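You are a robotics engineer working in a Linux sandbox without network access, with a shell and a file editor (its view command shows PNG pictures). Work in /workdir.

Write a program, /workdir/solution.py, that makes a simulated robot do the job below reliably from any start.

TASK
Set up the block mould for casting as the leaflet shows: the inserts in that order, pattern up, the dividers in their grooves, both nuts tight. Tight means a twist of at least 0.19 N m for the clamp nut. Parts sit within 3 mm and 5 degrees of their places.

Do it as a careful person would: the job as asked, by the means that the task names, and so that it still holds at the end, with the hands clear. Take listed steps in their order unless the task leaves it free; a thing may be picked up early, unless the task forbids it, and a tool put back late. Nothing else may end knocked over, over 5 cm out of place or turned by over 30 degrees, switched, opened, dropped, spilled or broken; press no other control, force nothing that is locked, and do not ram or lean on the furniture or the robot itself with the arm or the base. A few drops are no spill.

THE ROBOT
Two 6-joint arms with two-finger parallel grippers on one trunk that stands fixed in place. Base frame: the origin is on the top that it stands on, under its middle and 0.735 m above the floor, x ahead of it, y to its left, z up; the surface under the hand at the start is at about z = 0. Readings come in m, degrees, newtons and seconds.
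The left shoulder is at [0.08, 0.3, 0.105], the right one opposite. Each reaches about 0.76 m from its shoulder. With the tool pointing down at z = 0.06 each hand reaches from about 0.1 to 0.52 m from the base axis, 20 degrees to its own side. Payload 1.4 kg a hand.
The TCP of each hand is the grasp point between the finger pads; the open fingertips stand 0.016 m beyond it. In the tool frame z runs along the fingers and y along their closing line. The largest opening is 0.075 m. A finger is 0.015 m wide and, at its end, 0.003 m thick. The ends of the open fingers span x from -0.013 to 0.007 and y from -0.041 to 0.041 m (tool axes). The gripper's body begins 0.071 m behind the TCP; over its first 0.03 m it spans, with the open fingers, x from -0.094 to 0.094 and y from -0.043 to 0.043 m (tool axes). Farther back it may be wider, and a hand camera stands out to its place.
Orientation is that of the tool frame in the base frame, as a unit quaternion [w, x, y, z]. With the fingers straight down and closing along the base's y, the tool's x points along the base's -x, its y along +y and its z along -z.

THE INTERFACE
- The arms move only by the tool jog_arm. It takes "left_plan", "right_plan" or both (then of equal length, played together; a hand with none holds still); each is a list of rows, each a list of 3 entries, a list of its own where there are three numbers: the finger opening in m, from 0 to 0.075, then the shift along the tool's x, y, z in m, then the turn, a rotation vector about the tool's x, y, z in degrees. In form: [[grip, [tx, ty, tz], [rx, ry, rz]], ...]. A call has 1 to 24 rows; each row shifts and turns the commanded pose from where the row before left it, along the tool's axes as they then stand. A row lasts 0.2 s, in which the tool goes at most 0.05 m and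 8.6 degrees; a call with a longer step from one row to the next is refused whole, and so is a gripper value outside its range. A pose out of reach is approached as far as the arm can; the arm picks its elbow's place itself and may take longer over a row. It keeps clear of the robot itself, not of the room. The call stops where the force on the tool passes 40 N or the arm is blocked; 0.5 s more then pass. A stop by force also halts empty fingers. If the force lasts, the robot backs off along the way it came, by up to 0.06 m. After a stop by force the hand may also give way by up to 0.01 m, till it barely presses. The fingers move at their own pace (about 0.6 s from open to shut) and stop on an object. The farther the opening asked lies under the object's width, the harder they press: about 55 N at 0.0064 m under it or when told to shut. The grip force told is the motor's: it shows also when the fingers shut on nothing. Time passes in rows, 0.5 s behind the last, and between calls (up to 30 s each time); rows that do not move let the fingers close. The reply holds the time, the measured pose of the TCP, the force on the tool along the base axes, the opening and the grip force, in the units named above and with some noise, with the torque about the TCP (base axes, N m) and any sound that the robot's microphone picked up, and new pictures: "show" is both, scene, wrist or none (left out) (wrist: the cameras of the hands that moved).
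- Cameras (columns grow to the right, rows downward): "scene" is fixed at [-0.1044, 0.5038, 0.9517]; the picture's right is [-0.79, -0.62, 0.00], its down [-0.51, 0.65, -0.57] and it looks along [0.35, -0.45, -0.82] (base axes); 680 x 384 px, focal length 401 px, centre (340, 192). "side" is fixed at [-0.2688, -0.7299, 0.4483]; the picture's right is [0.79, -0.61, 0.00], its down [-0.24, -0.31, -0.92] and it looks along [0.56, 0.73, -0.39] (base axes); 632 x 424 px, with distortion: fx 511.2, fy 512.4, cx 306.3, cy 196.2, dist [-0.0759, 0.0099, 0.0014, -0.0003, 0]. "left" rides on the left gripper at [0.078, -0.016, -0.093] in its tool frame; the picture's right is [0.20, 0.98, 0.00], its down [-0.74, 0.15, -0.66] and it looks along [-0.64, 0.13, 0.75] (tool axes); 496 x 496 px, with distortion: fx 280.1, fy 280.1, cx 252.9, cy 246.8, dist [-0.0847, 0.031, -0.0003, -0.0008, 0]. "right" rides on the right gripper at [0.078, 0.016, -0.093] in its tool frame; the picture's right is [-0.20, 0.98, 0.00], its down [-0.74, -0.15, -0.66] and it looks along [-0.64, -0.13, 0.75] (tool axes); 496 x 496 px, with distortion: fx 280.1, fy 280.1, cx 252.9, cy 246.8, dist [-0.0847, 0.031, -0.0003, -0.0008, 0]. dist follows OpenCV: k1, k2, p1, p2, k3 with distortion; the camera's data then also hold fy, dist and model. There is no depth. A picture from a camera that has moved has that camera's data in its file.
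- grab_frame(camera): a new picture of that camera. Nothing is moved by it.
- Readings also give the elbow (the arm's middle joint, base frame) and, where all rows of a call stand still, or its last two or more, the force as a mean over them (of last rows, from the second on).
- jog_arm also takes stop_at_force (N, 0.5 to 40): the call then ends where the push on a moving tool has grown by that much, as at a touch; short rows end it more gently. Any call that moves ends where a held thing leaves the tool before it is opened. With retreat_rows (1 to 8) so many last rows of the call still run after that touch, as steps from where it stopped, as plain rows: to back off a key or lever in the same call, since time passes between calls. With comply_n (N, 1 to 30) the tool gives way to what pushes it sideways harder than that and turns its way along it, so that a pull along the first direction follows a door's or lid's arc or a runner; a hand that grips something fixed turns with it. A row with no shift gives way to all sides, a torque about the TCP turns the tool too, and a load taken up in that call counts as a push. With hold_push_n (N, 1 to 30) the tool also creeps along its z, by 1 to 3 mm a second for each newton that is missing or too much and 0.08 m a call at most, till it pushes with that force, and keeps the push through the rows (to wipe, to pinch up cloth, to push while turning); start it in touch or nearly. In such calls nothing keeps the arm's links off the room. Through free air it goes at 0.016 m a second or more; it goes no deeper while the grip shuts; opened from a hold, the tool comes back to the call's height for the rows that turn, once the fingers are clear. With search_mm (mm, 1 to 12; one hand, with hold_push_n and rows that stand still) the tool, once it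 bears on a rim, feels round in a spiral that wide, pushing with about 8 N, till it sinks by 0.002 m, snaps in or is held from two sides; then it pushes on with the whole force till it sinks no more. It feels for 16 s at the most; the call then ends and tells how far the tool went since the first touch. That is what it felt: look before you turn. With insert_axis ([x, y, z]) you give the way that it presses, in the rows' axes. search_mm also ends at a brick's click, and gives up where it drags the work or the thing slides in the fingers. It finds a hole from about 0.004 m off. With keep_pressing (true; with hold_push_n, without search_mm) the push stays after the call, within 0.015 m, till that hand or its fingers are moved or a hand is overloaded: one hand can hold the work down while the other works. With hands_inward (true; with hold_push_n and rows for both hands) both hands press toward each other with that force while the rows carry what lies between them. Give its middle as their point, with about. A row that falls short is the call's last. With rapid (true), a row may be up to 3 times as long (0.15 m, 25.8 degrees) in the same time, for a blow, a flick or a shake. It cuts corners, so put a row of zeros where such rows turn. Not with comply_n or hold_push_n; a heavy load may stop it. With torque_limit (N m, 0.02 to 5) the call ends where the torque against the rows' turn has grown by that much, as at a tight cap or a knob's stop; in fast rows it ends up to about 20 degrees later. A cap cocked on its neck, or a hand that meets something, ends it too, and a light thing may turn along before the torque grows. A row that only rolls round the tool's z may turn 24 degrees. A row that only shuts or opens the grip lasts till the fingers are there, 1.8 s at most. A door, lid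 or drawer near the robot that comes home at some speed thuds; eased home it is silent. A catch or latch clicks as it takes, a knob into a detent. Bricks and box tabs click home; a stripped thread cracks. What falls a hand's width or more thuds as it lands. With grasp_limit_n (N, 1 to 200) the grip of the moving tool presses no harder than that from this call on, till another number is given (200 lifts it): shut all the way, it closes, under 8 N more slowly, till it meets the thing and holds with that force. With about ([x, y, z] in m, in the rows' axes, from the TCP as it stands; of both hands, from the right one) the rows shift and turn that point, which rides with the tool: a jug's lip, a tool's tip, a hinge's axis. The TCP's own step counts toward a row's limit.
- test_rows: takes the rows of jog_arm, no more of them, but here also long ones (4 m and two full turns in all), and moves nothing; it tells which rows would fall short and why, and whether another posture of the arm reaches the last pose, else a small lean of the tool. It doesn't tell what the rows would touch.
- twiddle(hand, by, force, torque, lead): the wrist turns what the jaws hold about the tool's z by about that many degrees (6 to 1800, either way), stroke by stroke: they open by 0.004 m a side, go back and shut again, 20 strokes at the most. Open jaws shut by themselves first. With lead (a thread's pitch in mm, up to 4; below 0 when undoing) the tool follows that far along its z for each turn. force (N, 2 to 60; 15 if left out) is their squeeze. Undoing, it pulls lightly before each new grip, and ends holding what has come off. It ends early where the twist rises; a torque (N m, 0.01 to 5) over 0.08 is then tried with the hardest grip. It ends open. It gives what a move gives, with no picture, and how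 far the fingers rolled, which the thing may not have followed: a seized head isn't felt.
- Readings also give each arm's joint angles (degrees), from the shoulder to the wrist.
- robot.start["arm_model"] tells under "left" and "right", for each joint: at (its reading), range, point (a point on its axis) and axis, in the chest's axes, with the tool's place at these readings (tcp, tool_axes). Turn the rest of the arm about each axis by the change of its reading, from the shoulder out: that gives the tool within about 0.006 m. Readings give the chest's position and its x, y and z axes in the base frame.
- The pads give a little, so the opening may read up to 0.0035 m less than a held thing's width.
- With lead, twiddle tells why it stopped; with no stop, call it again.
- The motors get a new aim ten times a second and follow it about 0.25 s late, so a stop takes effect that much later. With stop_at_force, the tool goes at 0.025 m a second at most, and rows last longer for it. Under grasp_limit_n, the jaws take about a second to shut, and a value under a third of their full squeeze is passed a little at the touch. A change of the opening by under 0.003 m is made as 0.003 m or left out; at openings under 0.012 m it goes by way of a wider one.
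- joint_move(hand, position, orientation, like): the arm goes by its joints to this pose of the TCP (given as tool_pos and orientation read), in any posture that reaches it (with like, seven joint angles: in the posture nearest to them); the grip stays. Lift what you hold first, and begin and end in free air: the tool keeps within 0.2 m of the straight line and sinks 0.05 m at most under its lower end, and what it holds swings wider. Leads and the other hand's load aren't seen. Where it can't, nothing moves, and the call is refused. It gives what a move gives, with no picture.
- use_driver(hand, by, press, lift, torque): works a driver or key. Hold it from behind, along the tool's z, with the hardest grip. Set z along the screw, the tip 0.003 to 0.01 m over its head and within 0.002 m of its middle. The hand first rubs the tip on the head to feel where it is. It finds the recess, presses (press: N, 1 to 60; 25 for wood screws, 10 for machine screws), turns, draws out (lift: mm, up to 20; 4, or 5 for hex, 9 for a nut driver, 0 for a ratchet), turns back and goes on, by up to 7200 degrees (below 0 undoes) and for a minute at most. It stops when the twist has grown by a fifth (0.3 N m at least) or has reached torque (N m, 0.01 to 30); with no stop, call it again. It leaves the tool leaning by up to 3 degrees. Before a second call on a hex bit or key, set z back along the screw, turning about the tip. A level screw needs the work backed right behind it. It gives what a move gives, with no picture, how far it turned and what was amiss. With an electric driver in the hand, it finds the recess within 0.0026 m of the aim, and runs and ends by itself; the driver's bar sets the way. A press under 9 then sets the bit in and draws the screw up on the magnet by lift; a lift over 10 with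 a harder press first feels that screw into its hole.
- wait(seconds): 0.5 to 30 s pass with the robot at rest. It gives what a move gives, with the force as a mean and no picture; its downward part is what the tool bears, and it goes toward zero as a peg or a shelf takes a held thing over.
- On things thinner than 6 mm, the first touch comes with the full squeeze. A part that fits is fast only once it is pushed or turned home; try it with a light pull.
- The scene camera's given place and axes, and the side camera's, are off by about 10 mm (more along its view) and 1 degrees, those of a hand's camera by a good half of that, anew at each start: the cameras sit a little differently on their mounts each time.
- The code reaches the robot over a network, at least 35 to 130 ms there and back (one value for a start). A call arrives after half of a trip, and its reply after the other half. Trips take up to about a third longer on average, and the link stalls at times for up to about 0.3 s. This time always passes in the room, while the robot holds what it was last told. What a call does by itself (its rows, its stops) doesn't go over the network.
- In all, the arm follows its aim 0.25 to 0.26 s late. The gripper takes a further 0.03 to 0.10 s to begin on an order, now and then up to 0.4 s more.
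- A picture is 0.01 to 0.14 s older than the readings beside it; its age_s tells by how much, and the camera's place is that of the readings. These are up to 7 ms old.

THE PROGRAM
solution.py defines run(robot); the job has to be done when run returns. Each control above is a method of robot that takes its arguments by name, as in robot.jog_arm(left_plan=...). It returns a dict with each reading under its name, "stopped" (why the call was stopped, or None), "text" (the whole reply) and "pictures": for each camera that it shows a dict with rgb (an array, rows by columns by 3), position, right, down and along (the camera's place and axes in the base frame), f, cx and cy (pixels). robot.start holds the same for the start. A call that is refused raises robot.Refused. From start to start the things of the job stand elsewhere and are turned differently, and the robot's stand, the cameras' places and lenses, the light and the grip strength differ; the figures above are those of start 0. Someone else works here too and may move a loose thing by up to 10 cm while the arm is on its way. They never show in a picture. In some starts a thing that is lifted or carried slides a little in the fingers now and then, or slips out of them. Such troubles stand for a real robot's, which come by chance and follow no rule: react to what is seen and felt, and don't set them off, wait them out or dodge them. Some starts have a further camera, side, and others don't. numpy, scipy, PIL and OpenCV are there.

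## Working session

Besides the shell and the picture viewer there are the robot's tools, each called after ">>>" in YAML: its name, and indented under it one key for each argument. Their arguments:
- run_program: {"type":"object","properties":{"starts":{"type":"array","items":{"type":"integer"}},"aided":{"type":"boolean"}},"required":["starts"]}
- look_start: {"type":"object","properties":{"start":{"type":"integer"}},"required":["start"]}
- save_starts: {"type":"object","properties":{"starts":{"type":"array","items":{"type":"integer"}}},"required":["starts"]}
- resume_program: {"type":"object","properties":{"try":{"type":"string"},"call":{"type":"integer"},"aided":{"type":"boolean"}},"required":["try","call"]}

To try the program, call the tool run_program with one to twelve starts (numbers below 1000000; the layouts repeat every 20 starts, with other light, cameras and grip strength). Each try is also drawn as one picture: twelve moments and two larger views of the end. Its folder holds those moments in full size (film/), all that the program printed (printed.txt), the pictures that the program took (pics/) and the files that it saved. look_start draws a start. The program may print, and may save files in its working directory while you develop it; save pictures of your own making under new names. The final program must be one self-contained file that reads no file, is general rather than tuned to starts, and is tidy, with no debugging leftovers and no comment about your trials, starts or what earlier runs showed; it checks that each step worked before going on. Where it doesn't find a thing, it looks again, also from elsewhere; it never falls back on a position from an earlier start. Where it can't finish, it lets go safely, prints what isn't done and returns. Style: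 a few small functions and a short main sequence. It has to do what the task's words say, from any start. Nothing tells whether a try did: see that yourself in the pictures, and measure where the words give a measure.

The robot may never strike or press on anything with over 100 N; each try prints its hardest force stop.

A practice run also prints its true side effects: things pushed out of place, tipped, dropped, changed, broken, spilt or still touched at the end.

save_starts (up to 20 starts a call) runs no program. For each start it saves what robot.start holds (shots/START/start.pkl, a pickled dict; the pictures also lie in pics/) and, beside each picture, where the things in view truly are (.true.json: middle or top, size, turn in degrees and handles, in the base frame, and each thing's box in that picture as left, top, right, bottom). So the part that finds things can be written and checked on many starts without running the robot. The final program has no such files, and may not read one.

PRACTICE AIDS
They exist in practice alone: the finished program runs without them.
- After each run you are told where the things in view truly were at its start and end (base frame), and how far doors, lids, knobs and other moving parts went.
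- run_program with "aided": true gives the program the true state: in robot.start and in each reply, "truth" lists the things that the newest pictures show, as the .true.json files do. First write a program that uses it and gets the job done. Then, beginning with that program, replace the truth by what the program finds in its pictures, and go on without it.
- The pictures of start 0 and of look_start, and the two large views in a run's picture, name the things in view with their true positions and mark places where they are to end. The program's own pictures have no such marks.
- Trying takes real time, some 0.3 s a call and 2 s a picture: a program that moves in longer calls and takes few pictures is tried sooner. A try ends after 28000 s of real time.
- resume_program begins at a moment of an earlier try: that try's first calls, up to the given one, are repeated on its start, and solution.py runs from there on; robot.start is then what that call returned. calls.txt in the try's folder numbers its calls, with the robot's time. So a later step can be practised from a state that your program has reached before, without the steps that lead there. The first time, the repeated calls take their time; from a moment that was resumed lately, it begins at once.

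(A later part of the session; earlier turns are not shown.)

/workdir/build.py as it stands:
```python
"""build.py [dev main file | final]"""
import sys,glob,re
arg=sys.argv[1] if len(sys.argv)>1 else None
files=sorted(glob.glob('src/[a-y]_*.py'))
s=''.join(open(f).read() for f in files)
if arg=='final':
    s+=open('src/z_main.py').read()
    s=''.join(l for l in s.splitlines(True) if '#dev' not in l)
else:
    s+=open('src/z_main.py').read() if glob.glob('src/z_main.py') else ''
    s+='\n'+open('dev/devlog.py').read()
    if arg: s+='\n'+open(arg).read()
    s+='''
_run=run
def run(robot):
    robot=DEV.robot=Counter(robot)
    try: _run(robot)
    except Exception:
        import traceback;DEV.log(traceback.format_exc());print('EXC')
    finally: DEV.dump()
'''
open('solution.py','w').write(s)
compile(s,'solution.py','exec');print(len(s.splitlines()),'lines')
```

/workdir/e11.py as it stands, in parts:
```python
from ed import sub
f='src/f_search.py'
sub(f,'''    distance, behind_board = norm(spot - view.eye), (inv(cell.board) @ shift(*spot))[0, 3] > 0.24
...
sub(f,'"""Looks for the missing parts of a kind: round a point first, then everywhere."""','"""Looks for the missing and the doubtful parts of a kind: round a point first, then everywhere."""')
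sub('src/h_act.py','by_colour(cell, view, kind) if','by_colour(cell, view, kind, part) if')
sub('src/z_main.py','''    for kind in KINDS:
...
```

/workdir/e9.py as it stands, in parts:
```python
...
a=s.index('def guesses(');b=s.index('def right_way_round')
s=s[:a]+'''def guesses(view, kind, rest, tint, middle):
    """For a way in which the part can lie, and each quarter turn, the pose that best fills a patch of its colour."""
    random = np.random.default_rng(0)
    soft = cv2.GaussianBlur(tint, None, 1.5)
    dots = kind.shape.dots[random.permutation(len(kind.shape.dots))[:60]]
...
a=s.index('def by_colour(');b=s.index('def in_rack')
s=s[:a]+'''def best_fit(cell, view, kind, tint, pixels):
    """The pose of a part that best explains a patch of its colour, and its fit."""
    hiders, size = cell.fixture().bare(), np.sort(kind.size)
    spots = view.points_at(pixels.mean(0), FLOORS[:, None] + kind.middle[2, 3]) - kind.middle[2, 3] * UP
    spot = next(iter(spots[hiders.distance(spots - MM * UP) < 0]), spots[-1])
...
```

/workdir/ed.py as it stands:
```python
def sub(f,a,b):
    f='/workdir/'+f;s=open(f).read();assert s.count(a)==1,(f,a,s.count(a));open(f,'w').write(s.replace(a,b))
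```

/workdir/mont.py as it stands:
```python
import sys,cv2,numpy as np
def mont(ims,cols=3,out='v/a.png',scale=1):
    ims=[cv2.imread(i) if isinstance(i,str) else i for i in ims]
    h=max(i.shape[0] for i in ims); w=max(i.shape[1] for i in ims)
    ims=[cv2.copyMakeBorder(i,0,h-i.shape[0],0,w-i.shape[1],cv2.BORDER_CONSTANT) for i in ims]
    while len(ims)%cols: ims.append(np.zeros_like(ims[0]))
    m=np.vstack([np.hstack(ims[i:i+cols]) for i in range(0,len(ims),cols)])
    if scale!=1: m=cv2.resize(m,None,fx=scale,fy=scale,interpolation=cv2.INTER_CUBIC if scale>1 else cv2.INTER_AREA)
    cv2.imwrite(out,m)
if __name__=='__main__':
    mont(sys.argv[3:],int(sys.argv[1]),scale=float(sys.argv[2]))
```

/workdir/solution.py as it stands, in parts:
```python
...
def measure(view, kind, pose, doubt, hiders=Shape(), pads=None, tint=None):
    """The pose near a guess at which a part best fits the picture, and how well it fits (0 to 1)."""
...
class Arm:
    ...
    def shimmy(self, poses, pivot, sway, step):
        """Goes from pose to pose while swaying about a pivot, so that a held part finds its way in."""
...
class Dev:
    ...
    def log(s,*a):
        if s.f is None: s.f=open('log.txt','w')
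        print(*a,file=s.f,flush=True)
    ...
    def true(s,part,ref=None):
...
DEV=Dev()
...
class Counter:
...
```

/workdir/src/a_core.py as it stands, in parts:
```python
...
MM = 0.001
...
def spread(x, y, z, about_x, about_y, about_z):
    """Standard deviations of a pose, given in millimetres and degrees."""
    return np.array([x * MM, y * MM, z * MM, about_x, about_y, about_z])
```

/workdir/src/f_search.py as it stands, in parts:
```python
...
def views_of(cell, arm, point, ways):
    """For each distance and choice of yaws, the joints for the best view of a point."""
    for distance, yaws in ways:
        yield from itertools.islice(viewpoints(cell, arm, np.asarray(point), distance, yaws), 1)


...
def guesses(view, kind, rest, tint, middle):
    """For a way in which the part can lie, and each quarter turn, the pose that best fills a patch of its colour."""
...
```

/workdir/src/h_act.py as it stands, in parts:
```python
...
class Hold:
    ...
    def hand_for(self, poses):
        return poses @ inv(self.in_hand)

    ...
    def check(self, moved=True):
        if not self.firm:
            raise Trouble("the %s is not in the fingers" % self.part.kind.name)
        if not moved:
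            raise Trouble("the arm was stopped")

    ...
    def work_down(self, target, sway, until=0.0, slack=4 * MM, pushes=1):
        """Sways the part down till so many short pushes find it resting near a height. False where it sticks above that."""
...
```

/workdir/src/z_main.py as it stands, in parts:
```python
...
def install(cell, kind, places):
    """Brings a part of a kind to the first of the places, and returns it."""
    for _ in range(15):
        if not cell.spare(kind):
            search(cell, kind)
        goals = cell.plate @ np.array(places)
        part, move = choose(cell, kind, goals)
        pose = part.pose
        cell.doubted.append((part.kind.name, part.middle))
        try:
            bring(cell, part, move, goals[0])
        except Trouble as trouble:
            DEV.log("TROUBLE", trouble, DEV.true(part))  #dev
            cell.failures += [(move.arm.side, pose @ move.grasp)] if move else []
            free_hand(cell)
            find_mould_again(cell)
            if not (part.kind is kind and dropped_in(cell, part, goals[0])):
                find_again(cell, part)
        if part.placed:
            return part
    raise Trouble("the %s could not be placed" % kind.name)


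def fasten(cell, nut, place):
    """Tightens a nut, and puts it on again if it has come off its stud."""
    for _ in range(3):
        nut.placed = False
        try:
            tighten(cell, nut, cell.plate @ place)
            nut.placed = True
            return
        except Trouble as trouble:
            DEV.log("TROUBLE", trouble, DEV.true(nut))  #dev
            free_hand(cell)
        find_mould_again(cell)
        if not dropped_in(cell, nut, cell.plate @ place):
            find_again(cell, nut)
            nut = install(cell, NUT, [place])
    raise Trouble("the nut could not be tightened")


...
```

View /workdir/v/a.png

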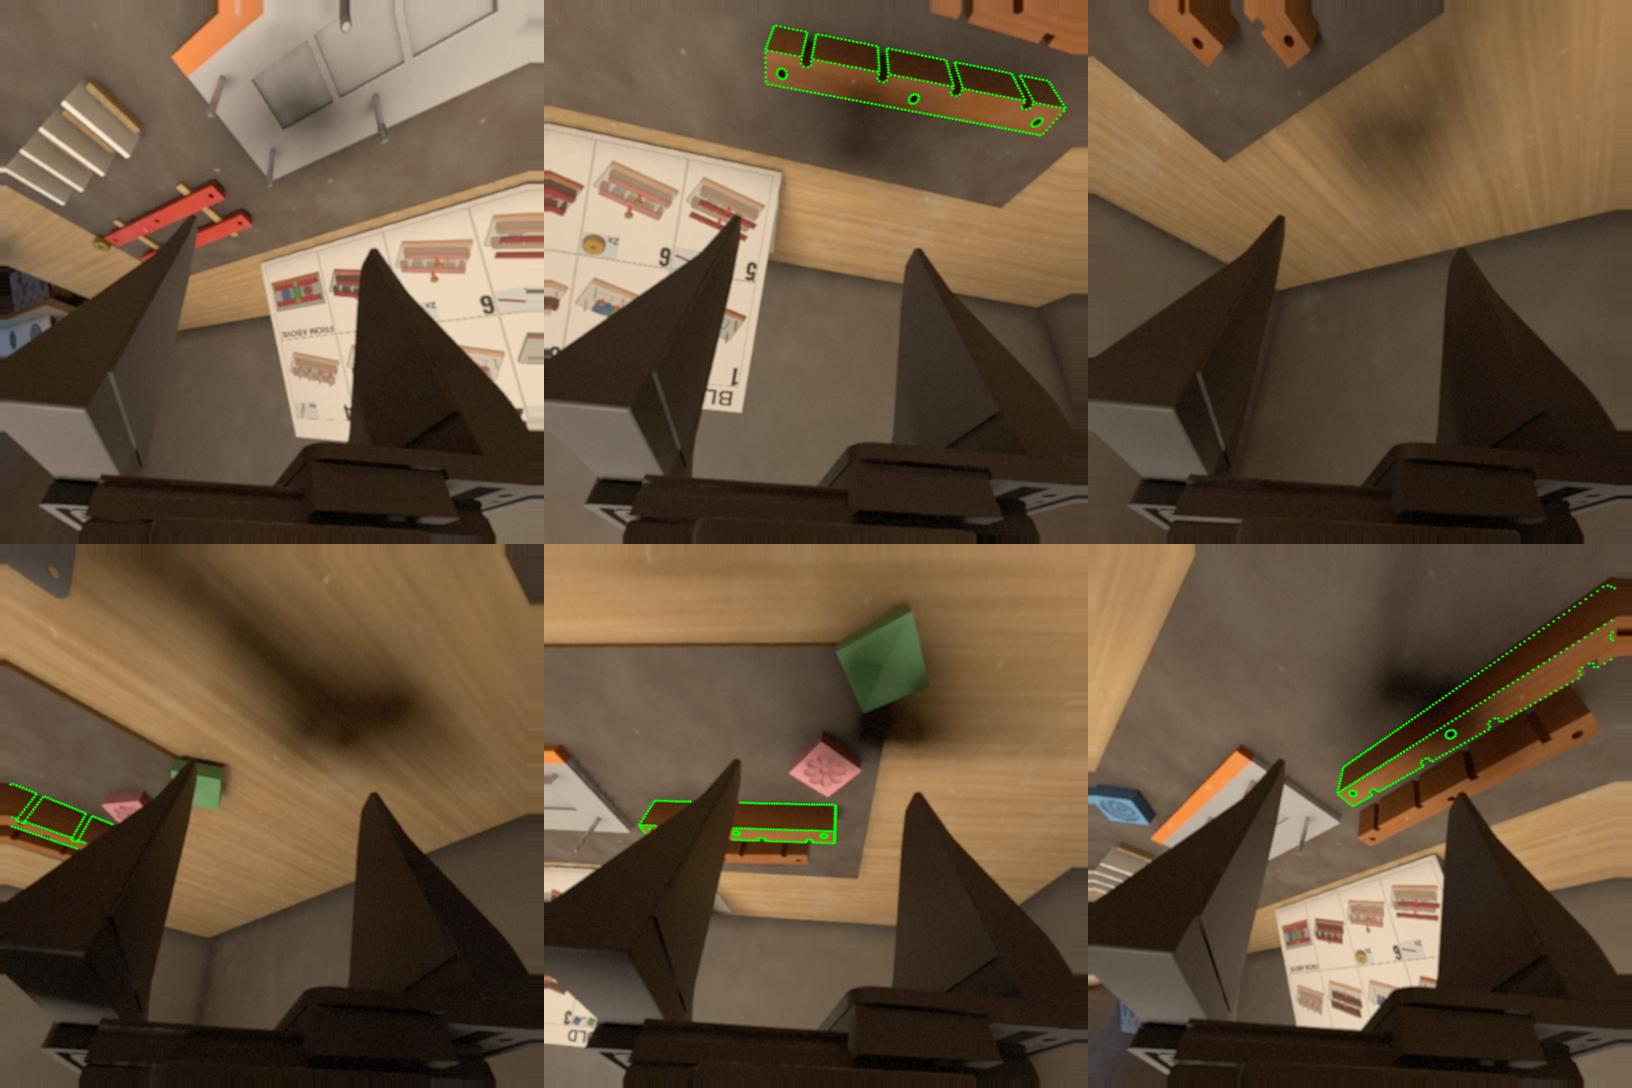

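```bash
cd /workdir && cat src/a_core.py src/c_links.py src/e_arm.py
```

```text
"""Sets up the block mould: inserts, rails, dividers, clamp bars, nuts.

The hand cameras measure every part by matching the edges of its model to the picture.
Lengths are in metres, angles in degrees, poses are 4 x 4 matrices in the base frame.
"""
import collections
import contextlib
import itertools

import cv2
import numpy as np
from numpy.linalg import inv, norm
from scipy import ndimage
from scipy.optimize import least_squares, linear_sum_assignment
from scipy.spatial import ConvexHull, cKDTree
from scipy.spatial.transform import Rotation

MM = 0.001
UP = np.array([0.0, 0.0, 1.0])


class Trouble(Exception):
    """A step did not work out."""


# ---------------------------------------------------------------- poses

def shift(x=0.0, y=0.0, z=0.0):
    x, y, z = np.broadcast_arrays(x, y, z)
    pose = np.tile(np.eye(4), x.shape + (1, 1))
    pose[..., :3, 3] = np.stack([x, y, z], -1)
    return pose


def turn(axis, degrees):
    angle = np.radians(degrees)
    i, j = {"x": (1, 2), "y": (2, 0), "z": (0, 1)}[axis]
    pose = np.tile(np.eye(4), np.shape(angle) + (1, 1))
    pose[..., i, i] = pose[..., j, j] = np.cos(angle)
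    pose[..., j, i], pose[..., i, j] = np.sin(angle), -np.sin(angle)
    return pose


def from_step(step):
    """The pose for a shift and a rotation vector."""
    pose = shift(*step[..., :3].T)
    pose[..., :3, :3] = Rotation.from_rotvec(step[..., 3:], degrees=True).as_matrix()
    return pose


def to_step(pose):
    return np.concatenate([pose[..., :3, 3], Rotation.from_matrix(pose[..., :3, :3]).as_rotvec(degrees=True)], -1)


def between(start, end, step):
    """Poses along the straight way, both ends included; a degree counts as a millimetre."""
    way = to_step(inv(start) @ end)
    count = int(max(norm(way[:3]), norm(way[3:]) * MM) / step) + 2
    return start @ from_step(np.linspace(0, 1, count)[:, None] * way)


def carry(pose, points):
    return points @ np.swapaxes(pose[..., :3, :3], -1, -2) + pose[..., None, :3, 3]


def place_of(pose):
    return shift(*pose[:3, 3])


def yaw_of(vector):
    return np.degrees(np.arctan2(vector[1], vector[0]))


def tilt_of(pose):
    return np.degrees(np.arccos(np.clip(pose[..., 2, 2], -1, 1)))


def hand_down(yaw, pitch):
    """Fingers down, the camera behind them as seen along yaw, the tips swung ahead by pitch."""
    return turn("z", yaw) @ turn("y", 180.0 - np.asarray(pitch))


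def spread(x, y, z, about_x, about_y, about_z):
    """Standard deviations of a pose, given in millimetres and degrees."""
    return np.array([x * MM, y * MM, z * MM, about_x, about_y, about_z])


# ---------------------------------------------------------------- the arm's geometry

SHOULDER_OUT, SHOULDER_UP = 0.02, 0.105
UPPER_ARM, FOREARM, FOREARM_BEND, WRIST_LINK = 0.264, 0.25225, 13.76, 0.074
WRIST_TO_TOOL = shift(0.044, 0.0, 0.1663)


def link_poses(joints, foot):
    """Shoulder, elbow, wrist and tool for joint angles (swing, three bends, lean, roll)."""
    swing, lift, bend, pitch, lean, roll = np.moveaxis(joints, -1, 0)
    shoulder = shift(*foot, SHOULDER_UP) @ turn("z", swing) @ shift(SHOULDER_OUT) @ turn("y", lift)
    elbow = shoulder @ shift(z=UPPER_ARM) @ turn("y", bend - FOREARM_BEND)
    wrist = elbow @ shift(z=FOREARM) @ turn("y", pitch + FOREARM_BEND) @ shift(z=WRIST_LINK)
    return shoulder, elbow, wrist, wrist @ turn("x", lean) @ turn("z", roll) @ WRIST_TO_TOOL


def joints_for(tool, foot):
    """The joint angles for tool poses; NaN where the arm is too short."""
    wrist = tool @ inv(WRIST_TO_TOOL)
    x, y, z = np.moveaxis(wrist[..., :3, 3] - [*foot, SHOULDER_UP], -1, 0)
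    swing = np.degrees(np.arctan2(y, x))
    axes = turn("z", -swing) @ wrist
    total = np.arctan2(axes[..., 0, 2], axes[..., 2, 2]) % (2 * np.pi)
    out = np.hypot(x, y) - SHOULDER_OUT - WRIST_LINK * np.sin(total)
    z = z - WRIST_LINK * np.cos(total)
    with np.errstate(invalid="ignore"):
        knee = np.arccos((out ** 2 + z ** 2 - UPPER_ARM ** 2 - FOREARM ** 2) / (2 * UPPER_ARM * FOREARM))
    lift = np.arctan2(out, z) - np.arctan2(FOREARM * np.sin(knee), UPPER_ARM + FOREARM * np.cos(knee))
    bend = knee + np.radians(FOREARM_BEND)
    lean = -np.arcsin(np.clip(axes[..., 1, 2], -1, 1))
    roll = np.arctan2(axes[..., 1, 0], axes[..., 1, 1])
    return np.degrees(np.stack([np.radians(swing), lift, bend, total - lift - bend, lean, roll], -1))


# ---------------------------------------------------------------- an arm

WIDE_OPEN = 0.075
LOWEST = np.array([-140, -85, 30, -86, -85, -115])
HIGHEST = np.array([140, 115, 170, 86, 85, 115])
FRICTION = np.array([0.25, 0.7, 0.6, 0.6, 0.4, 0.45])
TREMBLE = np.repeat([1.9, -1.7, 1.5, -1.3, 1.1, -0.9, 0.7, -0.5, 0], 2)[:-1, None] * FRICTION * [1, 1, -1, 1, 1, 1]
SWAY_ROWS = np.array([8, 8, 8, 7, 7, 5.4])
CALIBRATION_SPREAD = np.r_[5.0, [3.0] * 5, spread(0.3, 0.3, 0.3, 0.3, 0.3, 0.3), 30 * MM, 30 * MM, 5 * MM]


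def camera_of(picture):
    pose = shift(*picture["position"])
    pose[:3, :3] = Rotation.from_matrix(np.c_[picture["right"], picture["down"], picture["along"]]).as_matrix()
    return pose


class Arm:
    """Moves one arm, and learns from its camera how far the readings lie from the truth."""

    def __init__(self, robot, side):
        self.robot, self.side = robot, side
        self.outward = 1 if side == "left" else -1
        self.foot = np.add(robot.start["arm_model"][side]["point"][0], robot.start["chest position"])[:2]
        self.errors, self.sightings, self.fix, self.swayed, self.mount_known = np.zeros(15), [], np.eye(4), 0, False
        self.grip, self.command, self.lag, self.grey = WIDE_OPEN, None, np.zeros(6), np.array([0.03, -0.06])
        self.note(robot.start)
        self.plain_mount = inv(self.reading) @ camera_of(robot.start["pictures"][side])

    def note(self, reply):
        self.reply, self.opening = reply, reply[self.side + "_width"]
        self.reading = shift(*reply[self.side + "_tool_pos"])
        self.reading[:3, :3] = Rotation.from_quat(np.roll(reply[self.side + "_orientation"], -1)).as_matrix()
        angles = np.delete(reply[self.side + "_joint angles"], 2) - [0, 0, 0, 0, 90, 0]
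        angles *= [-self.outward, 1, 1, 1, -self.outward, -self.outward]
        finer = joints_for(self.reading, self.foot)
        self.joints = finer if np.abs(finer - angles).max() < 1 else angles

    def model(self, joints, errors):
        """The true pose of the hand, given the errors of the joints (6), the camera's mount (6) and the foot (3)."""
        return shift(*errors[12:]) @ link_poses(joints + errors[:6], self.foot)[-1]

    def mount_for(self, errors):
        return FINGERTIP @ from_step(errors[6:12]) @ inv(FINGERTIP) @ self.plain_mount

    def pose_at(self, joints):
        return self.fix @ self.model(joints, self.errors)

    @property
    def pose(self):
        return self.pose_at(self.joints)

    @property
    def stand(self):
        """Where the arm's foot is, as measured against the mould."""
        return self.foot + self.errors[12:14]

    def solve(self, poses):
        """The readings at which the hand truly stands at the poses."""
        return joints_for(inv(self.fix @ shift(*self.errors[12:])) @ poses, self.foot) - self.errors[:6]

    def reach(self, poses):
        joints = self.solve(poses)
        if (self.margin(joints) < -3).any():
            raise Trouble("a pose is out of reach")
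        return joints

    def body(self, opening):
        return (hand_shape(opening) + WRIST + CAMERA_BODY.at(self.plain_mount)).bare()

    def margin(self, joints):
        """Degrees to the nearest joint limit; negative out of reach."""
        return np.nan_to_num(np.minimum(joints - LOWEST, HIGHEST - joints).min(-1), nan=-99.0)

    def learn(self, camera):
        """Takes in where the camera truly is now."""
        self.sightings.append((self.joints, camera))
        joints, cameras = map(np.array, zip(*self.sightings[-40:] + self.sightings[:8]))

        def misses(scaled):
            errors = scaled * CALIBRATION_SPREAD
            apart = to_step(self.mount_for(errors) @ inv(cameras) @ self.model(joints, errors))
            return np.r_[(apart / spread(1.5, 1.5, 1.5, 0.4, 0.4, 0.4)).ravel(), scaled]

        self.errors = least_squares(misses, self.errors / CALIBRATION_SPREAD, loss="soft_l1", f_scale=2).x * CALIBRATION_SPREAD
        self.fix = camera @ inv(self.model(self.joints, self.errors) @ self.mount_for(self.errors))

    def find_mount(self):
        """Tells from the fingers' outline where the camera sits on the hand."""
        view = self.picture()
        fingers, view.hand = Shape(edges=view.hand.edges), Shape()
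        pivot = place_of(self.pose @ FINGERTIP) @ inv(place_of(view.camera)) @ view.camera
        match = max((Match(view, fingers, pivot, spread(size, size, 1.6 * size, 0.6, 0.6, 0.6)) for size in (4, 7, 10)),
                    key=lambda match: match.share)
        DEV.log("mount", self.side, match.share, match.step * match.spread * U)  #dev
        if match.share > 0.8:
            self.plain_mount = inv(match.motion @ self.pose) @ view.camera
        return match.share > 0.8

    def picture(self):
        picture = self.robot.grab_frame(camera=self.side)["pictures"][self.side]
        view = View(picture, self.pose @ self.mount_for(self.errors), hand_shape(self.opening).at(self.pose), self.grey)
        DEV.view(self, view, picture)  #dev
        return view

    def anchor(self):
        """Makes the command known again, after the start or a stop of either arm."""
        x, y, z, w = Rotation.from_matrix(self.reading[:3, :3]).as_quat()
        self.command = self.joints
        with contextlib.suppress(self.robot.Refused):
            self.note(self.robot.joint_move(hand=self.side, position=self.reading[:3, 3].tolist(), orientation=[w, x, y, z],
                                            like=self.reply[self.side + "_joint angles"]))

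    def steps(self, path):
        """The tool's shift and turn from each entry of a path of joints to the next."""
        poses = link_poses(np.array(path), self.foot)[-1]
        return to_step(inv(poses[:-1]) @ poses[1:])

    def plan(self, path):
        return {self.side + "_plan": [[float(self.grip), step[:3].tolist(), step[3:].tolist()] for step in self.steps(path)]}

    def gets_to(self, pose, margin):
        """Asks the robot whether the hand stays clear of its body at a pose that is nearer to it by a margin."""
        inward = min(np.r_[self.stand - pose[:2, 3], 0], np.r_[-pose[:2, 3], 0], key=norm)
        if norm(inward) > 0.25:
            return True
        goal = self.solve(shift(*inward / norm(inward) * margin) @ pose)
        path = np.linspace(self.joints if self.command is None else self.command, goal, 9)
        return self.margin(goal) > 0 and "no clear posture" not in self.robot.test_rows(**self.plan(path))["text"]

    def follow(self, path, **options):
        """Commands the joints through a path, a row for each entry or more. True if nothing stopped it."""
        if self.command is None:
            self.anchor()
        points = [self.command]
        for joints in path:
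            steps = 8 * self.steps(np.linspace(points[-1], joints, 9))
            length, angle = norm(steps.reshape(-1, 2, 3), axis=2).max(0)
            count = max(length / 0.035, angle / 8.2, np.abs(joints - points[-1]).max() / 11)
            points += list(np.linspace(points[-1], joints, int(count / (2.5 if "rapid" in options else 1)) + 2)[1:])
        for first in range(0, len(points) - 1, 24):
            try:
                self.note(self.robot.jog_arm(**self.plan(points[first:first + 25]), **options))
            except self.robot.Refused as refusal:
                self.command = None
                raise Trouble("a move was refused") from refusal
            DEV.jog(self, points[first + 1:first + 25], options)  #dev
            if self.reply["stopped"] or "out of reach" in self.reply["text"]:
                self.command = None
                return False
        self.command = points[-1]
        return True

    def set_grip(self, opening, **options):
        self.grip = opening
        self.follow([self.joints if self.command is None else self.command], **options)

    def glide(self, *poses, step=10 * MM, **options):
        """Goes straight from pose to pose, leading each joint by its friction."""
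        legs = [self.reach(between(start, end, step)) for start, end in zip((self.pose,) + poses, poses)]
        led = [leg[1:] + 0.8 * FRICTION * np.clip((leg[-1] - leg[0]) / 0.3, -1, 1) for leg in legs]
        return self.follow(np.concatenate(led) + self.lag, **options)

    def rise(self, height):
        """Goes straight up by a height, or as much of it as is within reach."""
        poses = shift(z=np.linspace(0, height, 8)[1:]) @ self.pose
        within = np.logical_and.accumulate(self.margin(self.solve(poses)) > -2)
        return not within.any() or self.glide(poses[within][-1])

    def shimmy(self, poses, pivot, sway, step):
        """Goes from pose to pose while swaying about a pivot, so that a held part finds its way in."""
        way = np.concatenate([between(start, end, step)[1:] for start, end in zip(poses, poses[1:])])
        waves = np.sin(2 * np.pi * ((self.swayed + np.arange(len(way)))[:, None] / SWAY_ROWS + [0.25, 0, 0, 0, 0, 0]))
        path = self.reach(pivot @ from_step(waves * sway) @ inv(pivot) @ way)
        lead = 0.8 * FRICTION * np.clip(np.diff(path, axis=0, prepend=[self.joints]) / 0.08, -1, 1)
        self.swayed += len(way)
        return self.follow(path + lead + self.lag)

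    def relax(self):
        """Stops pressing on what the hand touches."""
        self.follow([self.joints + self.lag])

    def miss(self, pose, points, upright=1.0):
        """How far points fixed to the hand lie from where they would with the hand at the pose."""
        return norm((carry(pose, points) - carry(self.pose, points)) * [1, 1, upright], axis=1).max()

    def settle(self, pose, points, tolerance, tries=3, upright=1.0):
        """Brings the hand to a near pose with a dying tremble, which takes the friction out of the joints."""
        for _ in range(tries):
            if self.miss(pose, points, upright) < tolerance:
                break
            goal = self.reach(pose)
            self.follow(goal + self.lag + TREMBLE)
            self.lag = np.clip(self.lag + 0.4 * (goal - self.joints), -3, 3)
            DEV.log("   settle", round(self.miss(pose, points, upright) * 1e3, 2), to_step(inv(place_of(pose)) @ self.pose @ inv(pose) @ place_of(pose)) * U, "lag", self.lag)  #dev
```

```bash
cd /workdir && python3 build.py final && grep -n "DEV\|\bU\b\|print(" solution.py; python3 - <<'EOF'
import ast,re,collections
s=open('/workdir/solution.py').read()
t=ast.parse(s)
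names=collections.Counter(re.findall(r'[A-Za-z_]\w*',s))
defs=set()
for n in ast.walk(t):
    if isinstance(n,(ast.FunctionDef,ast.ClassDef)): defs.add(n.name)
    if isinstance(n,ast.Name) and isinstance(n.ctx,ast.Store): defs.add(n.id)
    if isinstance(n,ast.Attribute) and isinstance(n.ctx,ast.Store): defs.add(n.attr)
    if isinstance(n,ast.alias): defs.add((n.asname or n.name))
print('once:',[d for d in defs if names[d]<2])
# unused locals
for f in ast.walk(t):
    if isinstance(f,ast.FunctionDef):
        st={n.id for n in ast.walk(f) if isinstance(n,ast.Name) and isinstance(n.ctx,ast.Store)}|{a.arg for a in f.args.args}
        ld={n.id for n in ast.walk(f) if isinstance(n,ast.Name) and isinstance(n.ctx,ast.Load)}
        for h in ast.walk(f):
            if isinstance(h,ast.ExceptHandler) and h.name: st.add(h.name)
        if st-ld-{'_','self'}: print(f.name,st-ld-{'_','self'})
print(max(len(l) for l in s.splitlines()), sum(len(l)>130 for l in s.splitlines()))
EOF
```

```text
1774 lines
1767:        print("The mould is set up.")
1770:        print("Stopped: %s. Not done: %s." % (trouble, ", ".join(jobs[len(done):])))
once: ['cKDTree', '__add__']
seat_on_posts {'goal'}
seat_nut {'goal'}
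install {'trouble'}
fasten {'trouble'}
139 4
```

```bash
cd /workdir && grep -n cKDTree -r src dev lib.py | head; awk 'length>128 {print FILENAME": "FNR": "$0}' solution.py
```

```text
src/a_core.py:15:from scipy.spatial import ConvexHull, cKDTree
solution.py: 1090:     poses = [pose for rest in kind.rests + kind.falls * (kind.name in cell.upset) for pose in guesses(view, kind, rest, tint, spot)]
solution.py: 1091:     fits = [measure(view, kind, pose, spread(3, 3, 3, *angles), hiders, tint=pale) for pose, angles in zip(poses, itertools.cycle(doubts))]
solution.py: 1152:         arms, stops = sorted(arms, key=lambda other: other is not arm), [(arm, joints) for joints in views_of(cell, arm, near, ways)]
solution.py: 1508:     return hold.work_down(aim, sway, until=sink - 12 * MM) and hold.work_down(target @ outward, spread(0.7, 0.7, 0, 0, 0.4, 0.3))
solution.py: 1521:     hold.check(arm.shimmy(hold.hand_for(np.array([slid, level, sunk])), corner, spread(0, 1, 0, 0, 0, 1.5 + 0.5 * hold.tries), 0.8 * MM))
```

```bash
cd /workdir && cat > e12.py <<'EOF'
from ed import sub
sub('src/a_core.py','import ConvexHull, cKDTree','import ConvexHull')
f='src/f_search.py'
sub(f,'''    poses = [pose for rest in kind.rests + kind.falls * (kind.name in cell.upset) for pose in guesses(view, kind, rest, tint, spot)]
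    fits = [measure(view, kind, pose, spread(3, 3, 3, *angles), hiders, tint=pale) for pose, angles in zip(poses, itertools.cycle(doubts))]
''','''    rests = kind.rests + kind.falls * (kind.name in cell.upset)
    poses = [pose for rest in rests for pose in guesses(view, kind, rest, tint, spot)]
    fits = [measure(view, kind, pose, spread(3, 3, 3, *angles), hiders, tint=pale)
            for pose, angles in zip(poses, itertools.cycle(doubts))]
''')
sub(f,'''        arms, stops = sorted(arms, key=lambda other: other is not arm), [(arm, joints) for joints in views_of(cell, arm, near, ways)]
''','''        arms = sorted(arms, key=lambda other: other is not arm)
        stops = [(arm, joints) for joints in views_of(cell, arm, near, ways)]
''')
f='src/h_act.py'
sub(f,'''    return hold.work_down(aim, sway, until=sink - 12 * MM) and hold.work_down(target @ outward, spread(0.7, 0.7, 0, 0, 0.4, 0.3))
''','''    threaded = hold.work_down(aim, sway, until=sink - 12 * MM)
    return threaded and hold.work_down(target @ outward, spread(0.7, 0.7, 0, 0, 0.4, 0.3))
''')
sub(f,'''    hold.check(arm.shimmy(hold.hand_for(np.array([slid, level, sunk])), corner, spread(0, 1, 0, 0, 0, 1.5 + 0.5 * hold.tries), 0.8 * MM))
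''','''    sway = spread(0, 1, 0, 0, 0, 1.5 + 0.5 * hold.tries)
    hold.check(arm.shimmy(hold.hand_for(np.array([slid, level, sunk])), corner, sway, 0.8 * MM))
''')
f='src/z_main.py'
sub(f,'''            DEV.log("TROUBLE", trouble, DEV.true(part))  #dev
''','''            DEV.log("TROUBLE", trouble, DEV.true(part))  #dev
            print("Another attempt at the %s: %s." % (kind.name, trouble))
''')
sub(f,'''            DEV.log("TROUBLE", trouble, DEV.true(nut))  #dev
''','''            DEV.log("TROUBLE", trouble, DEV.true(nut))  #dev
            print("Another attempt at tightening: %s." % trouble)
''')
EOF
python3 e12.py && python3 build.py final && cp -r src bak/src_034 && cp solution.py bak/final_034.py && python3 -c "
import solution" && tail -5 solution.py
```

```text
1781 lines
        print("Stopped: %s. Not done: %s." % (trouble, ", ".join(jobs[len(done):])))
        free_hand(cell)
    with contextlib.suppress(Trouble):
        if cell.working:
            park(cell, cell.working)
```

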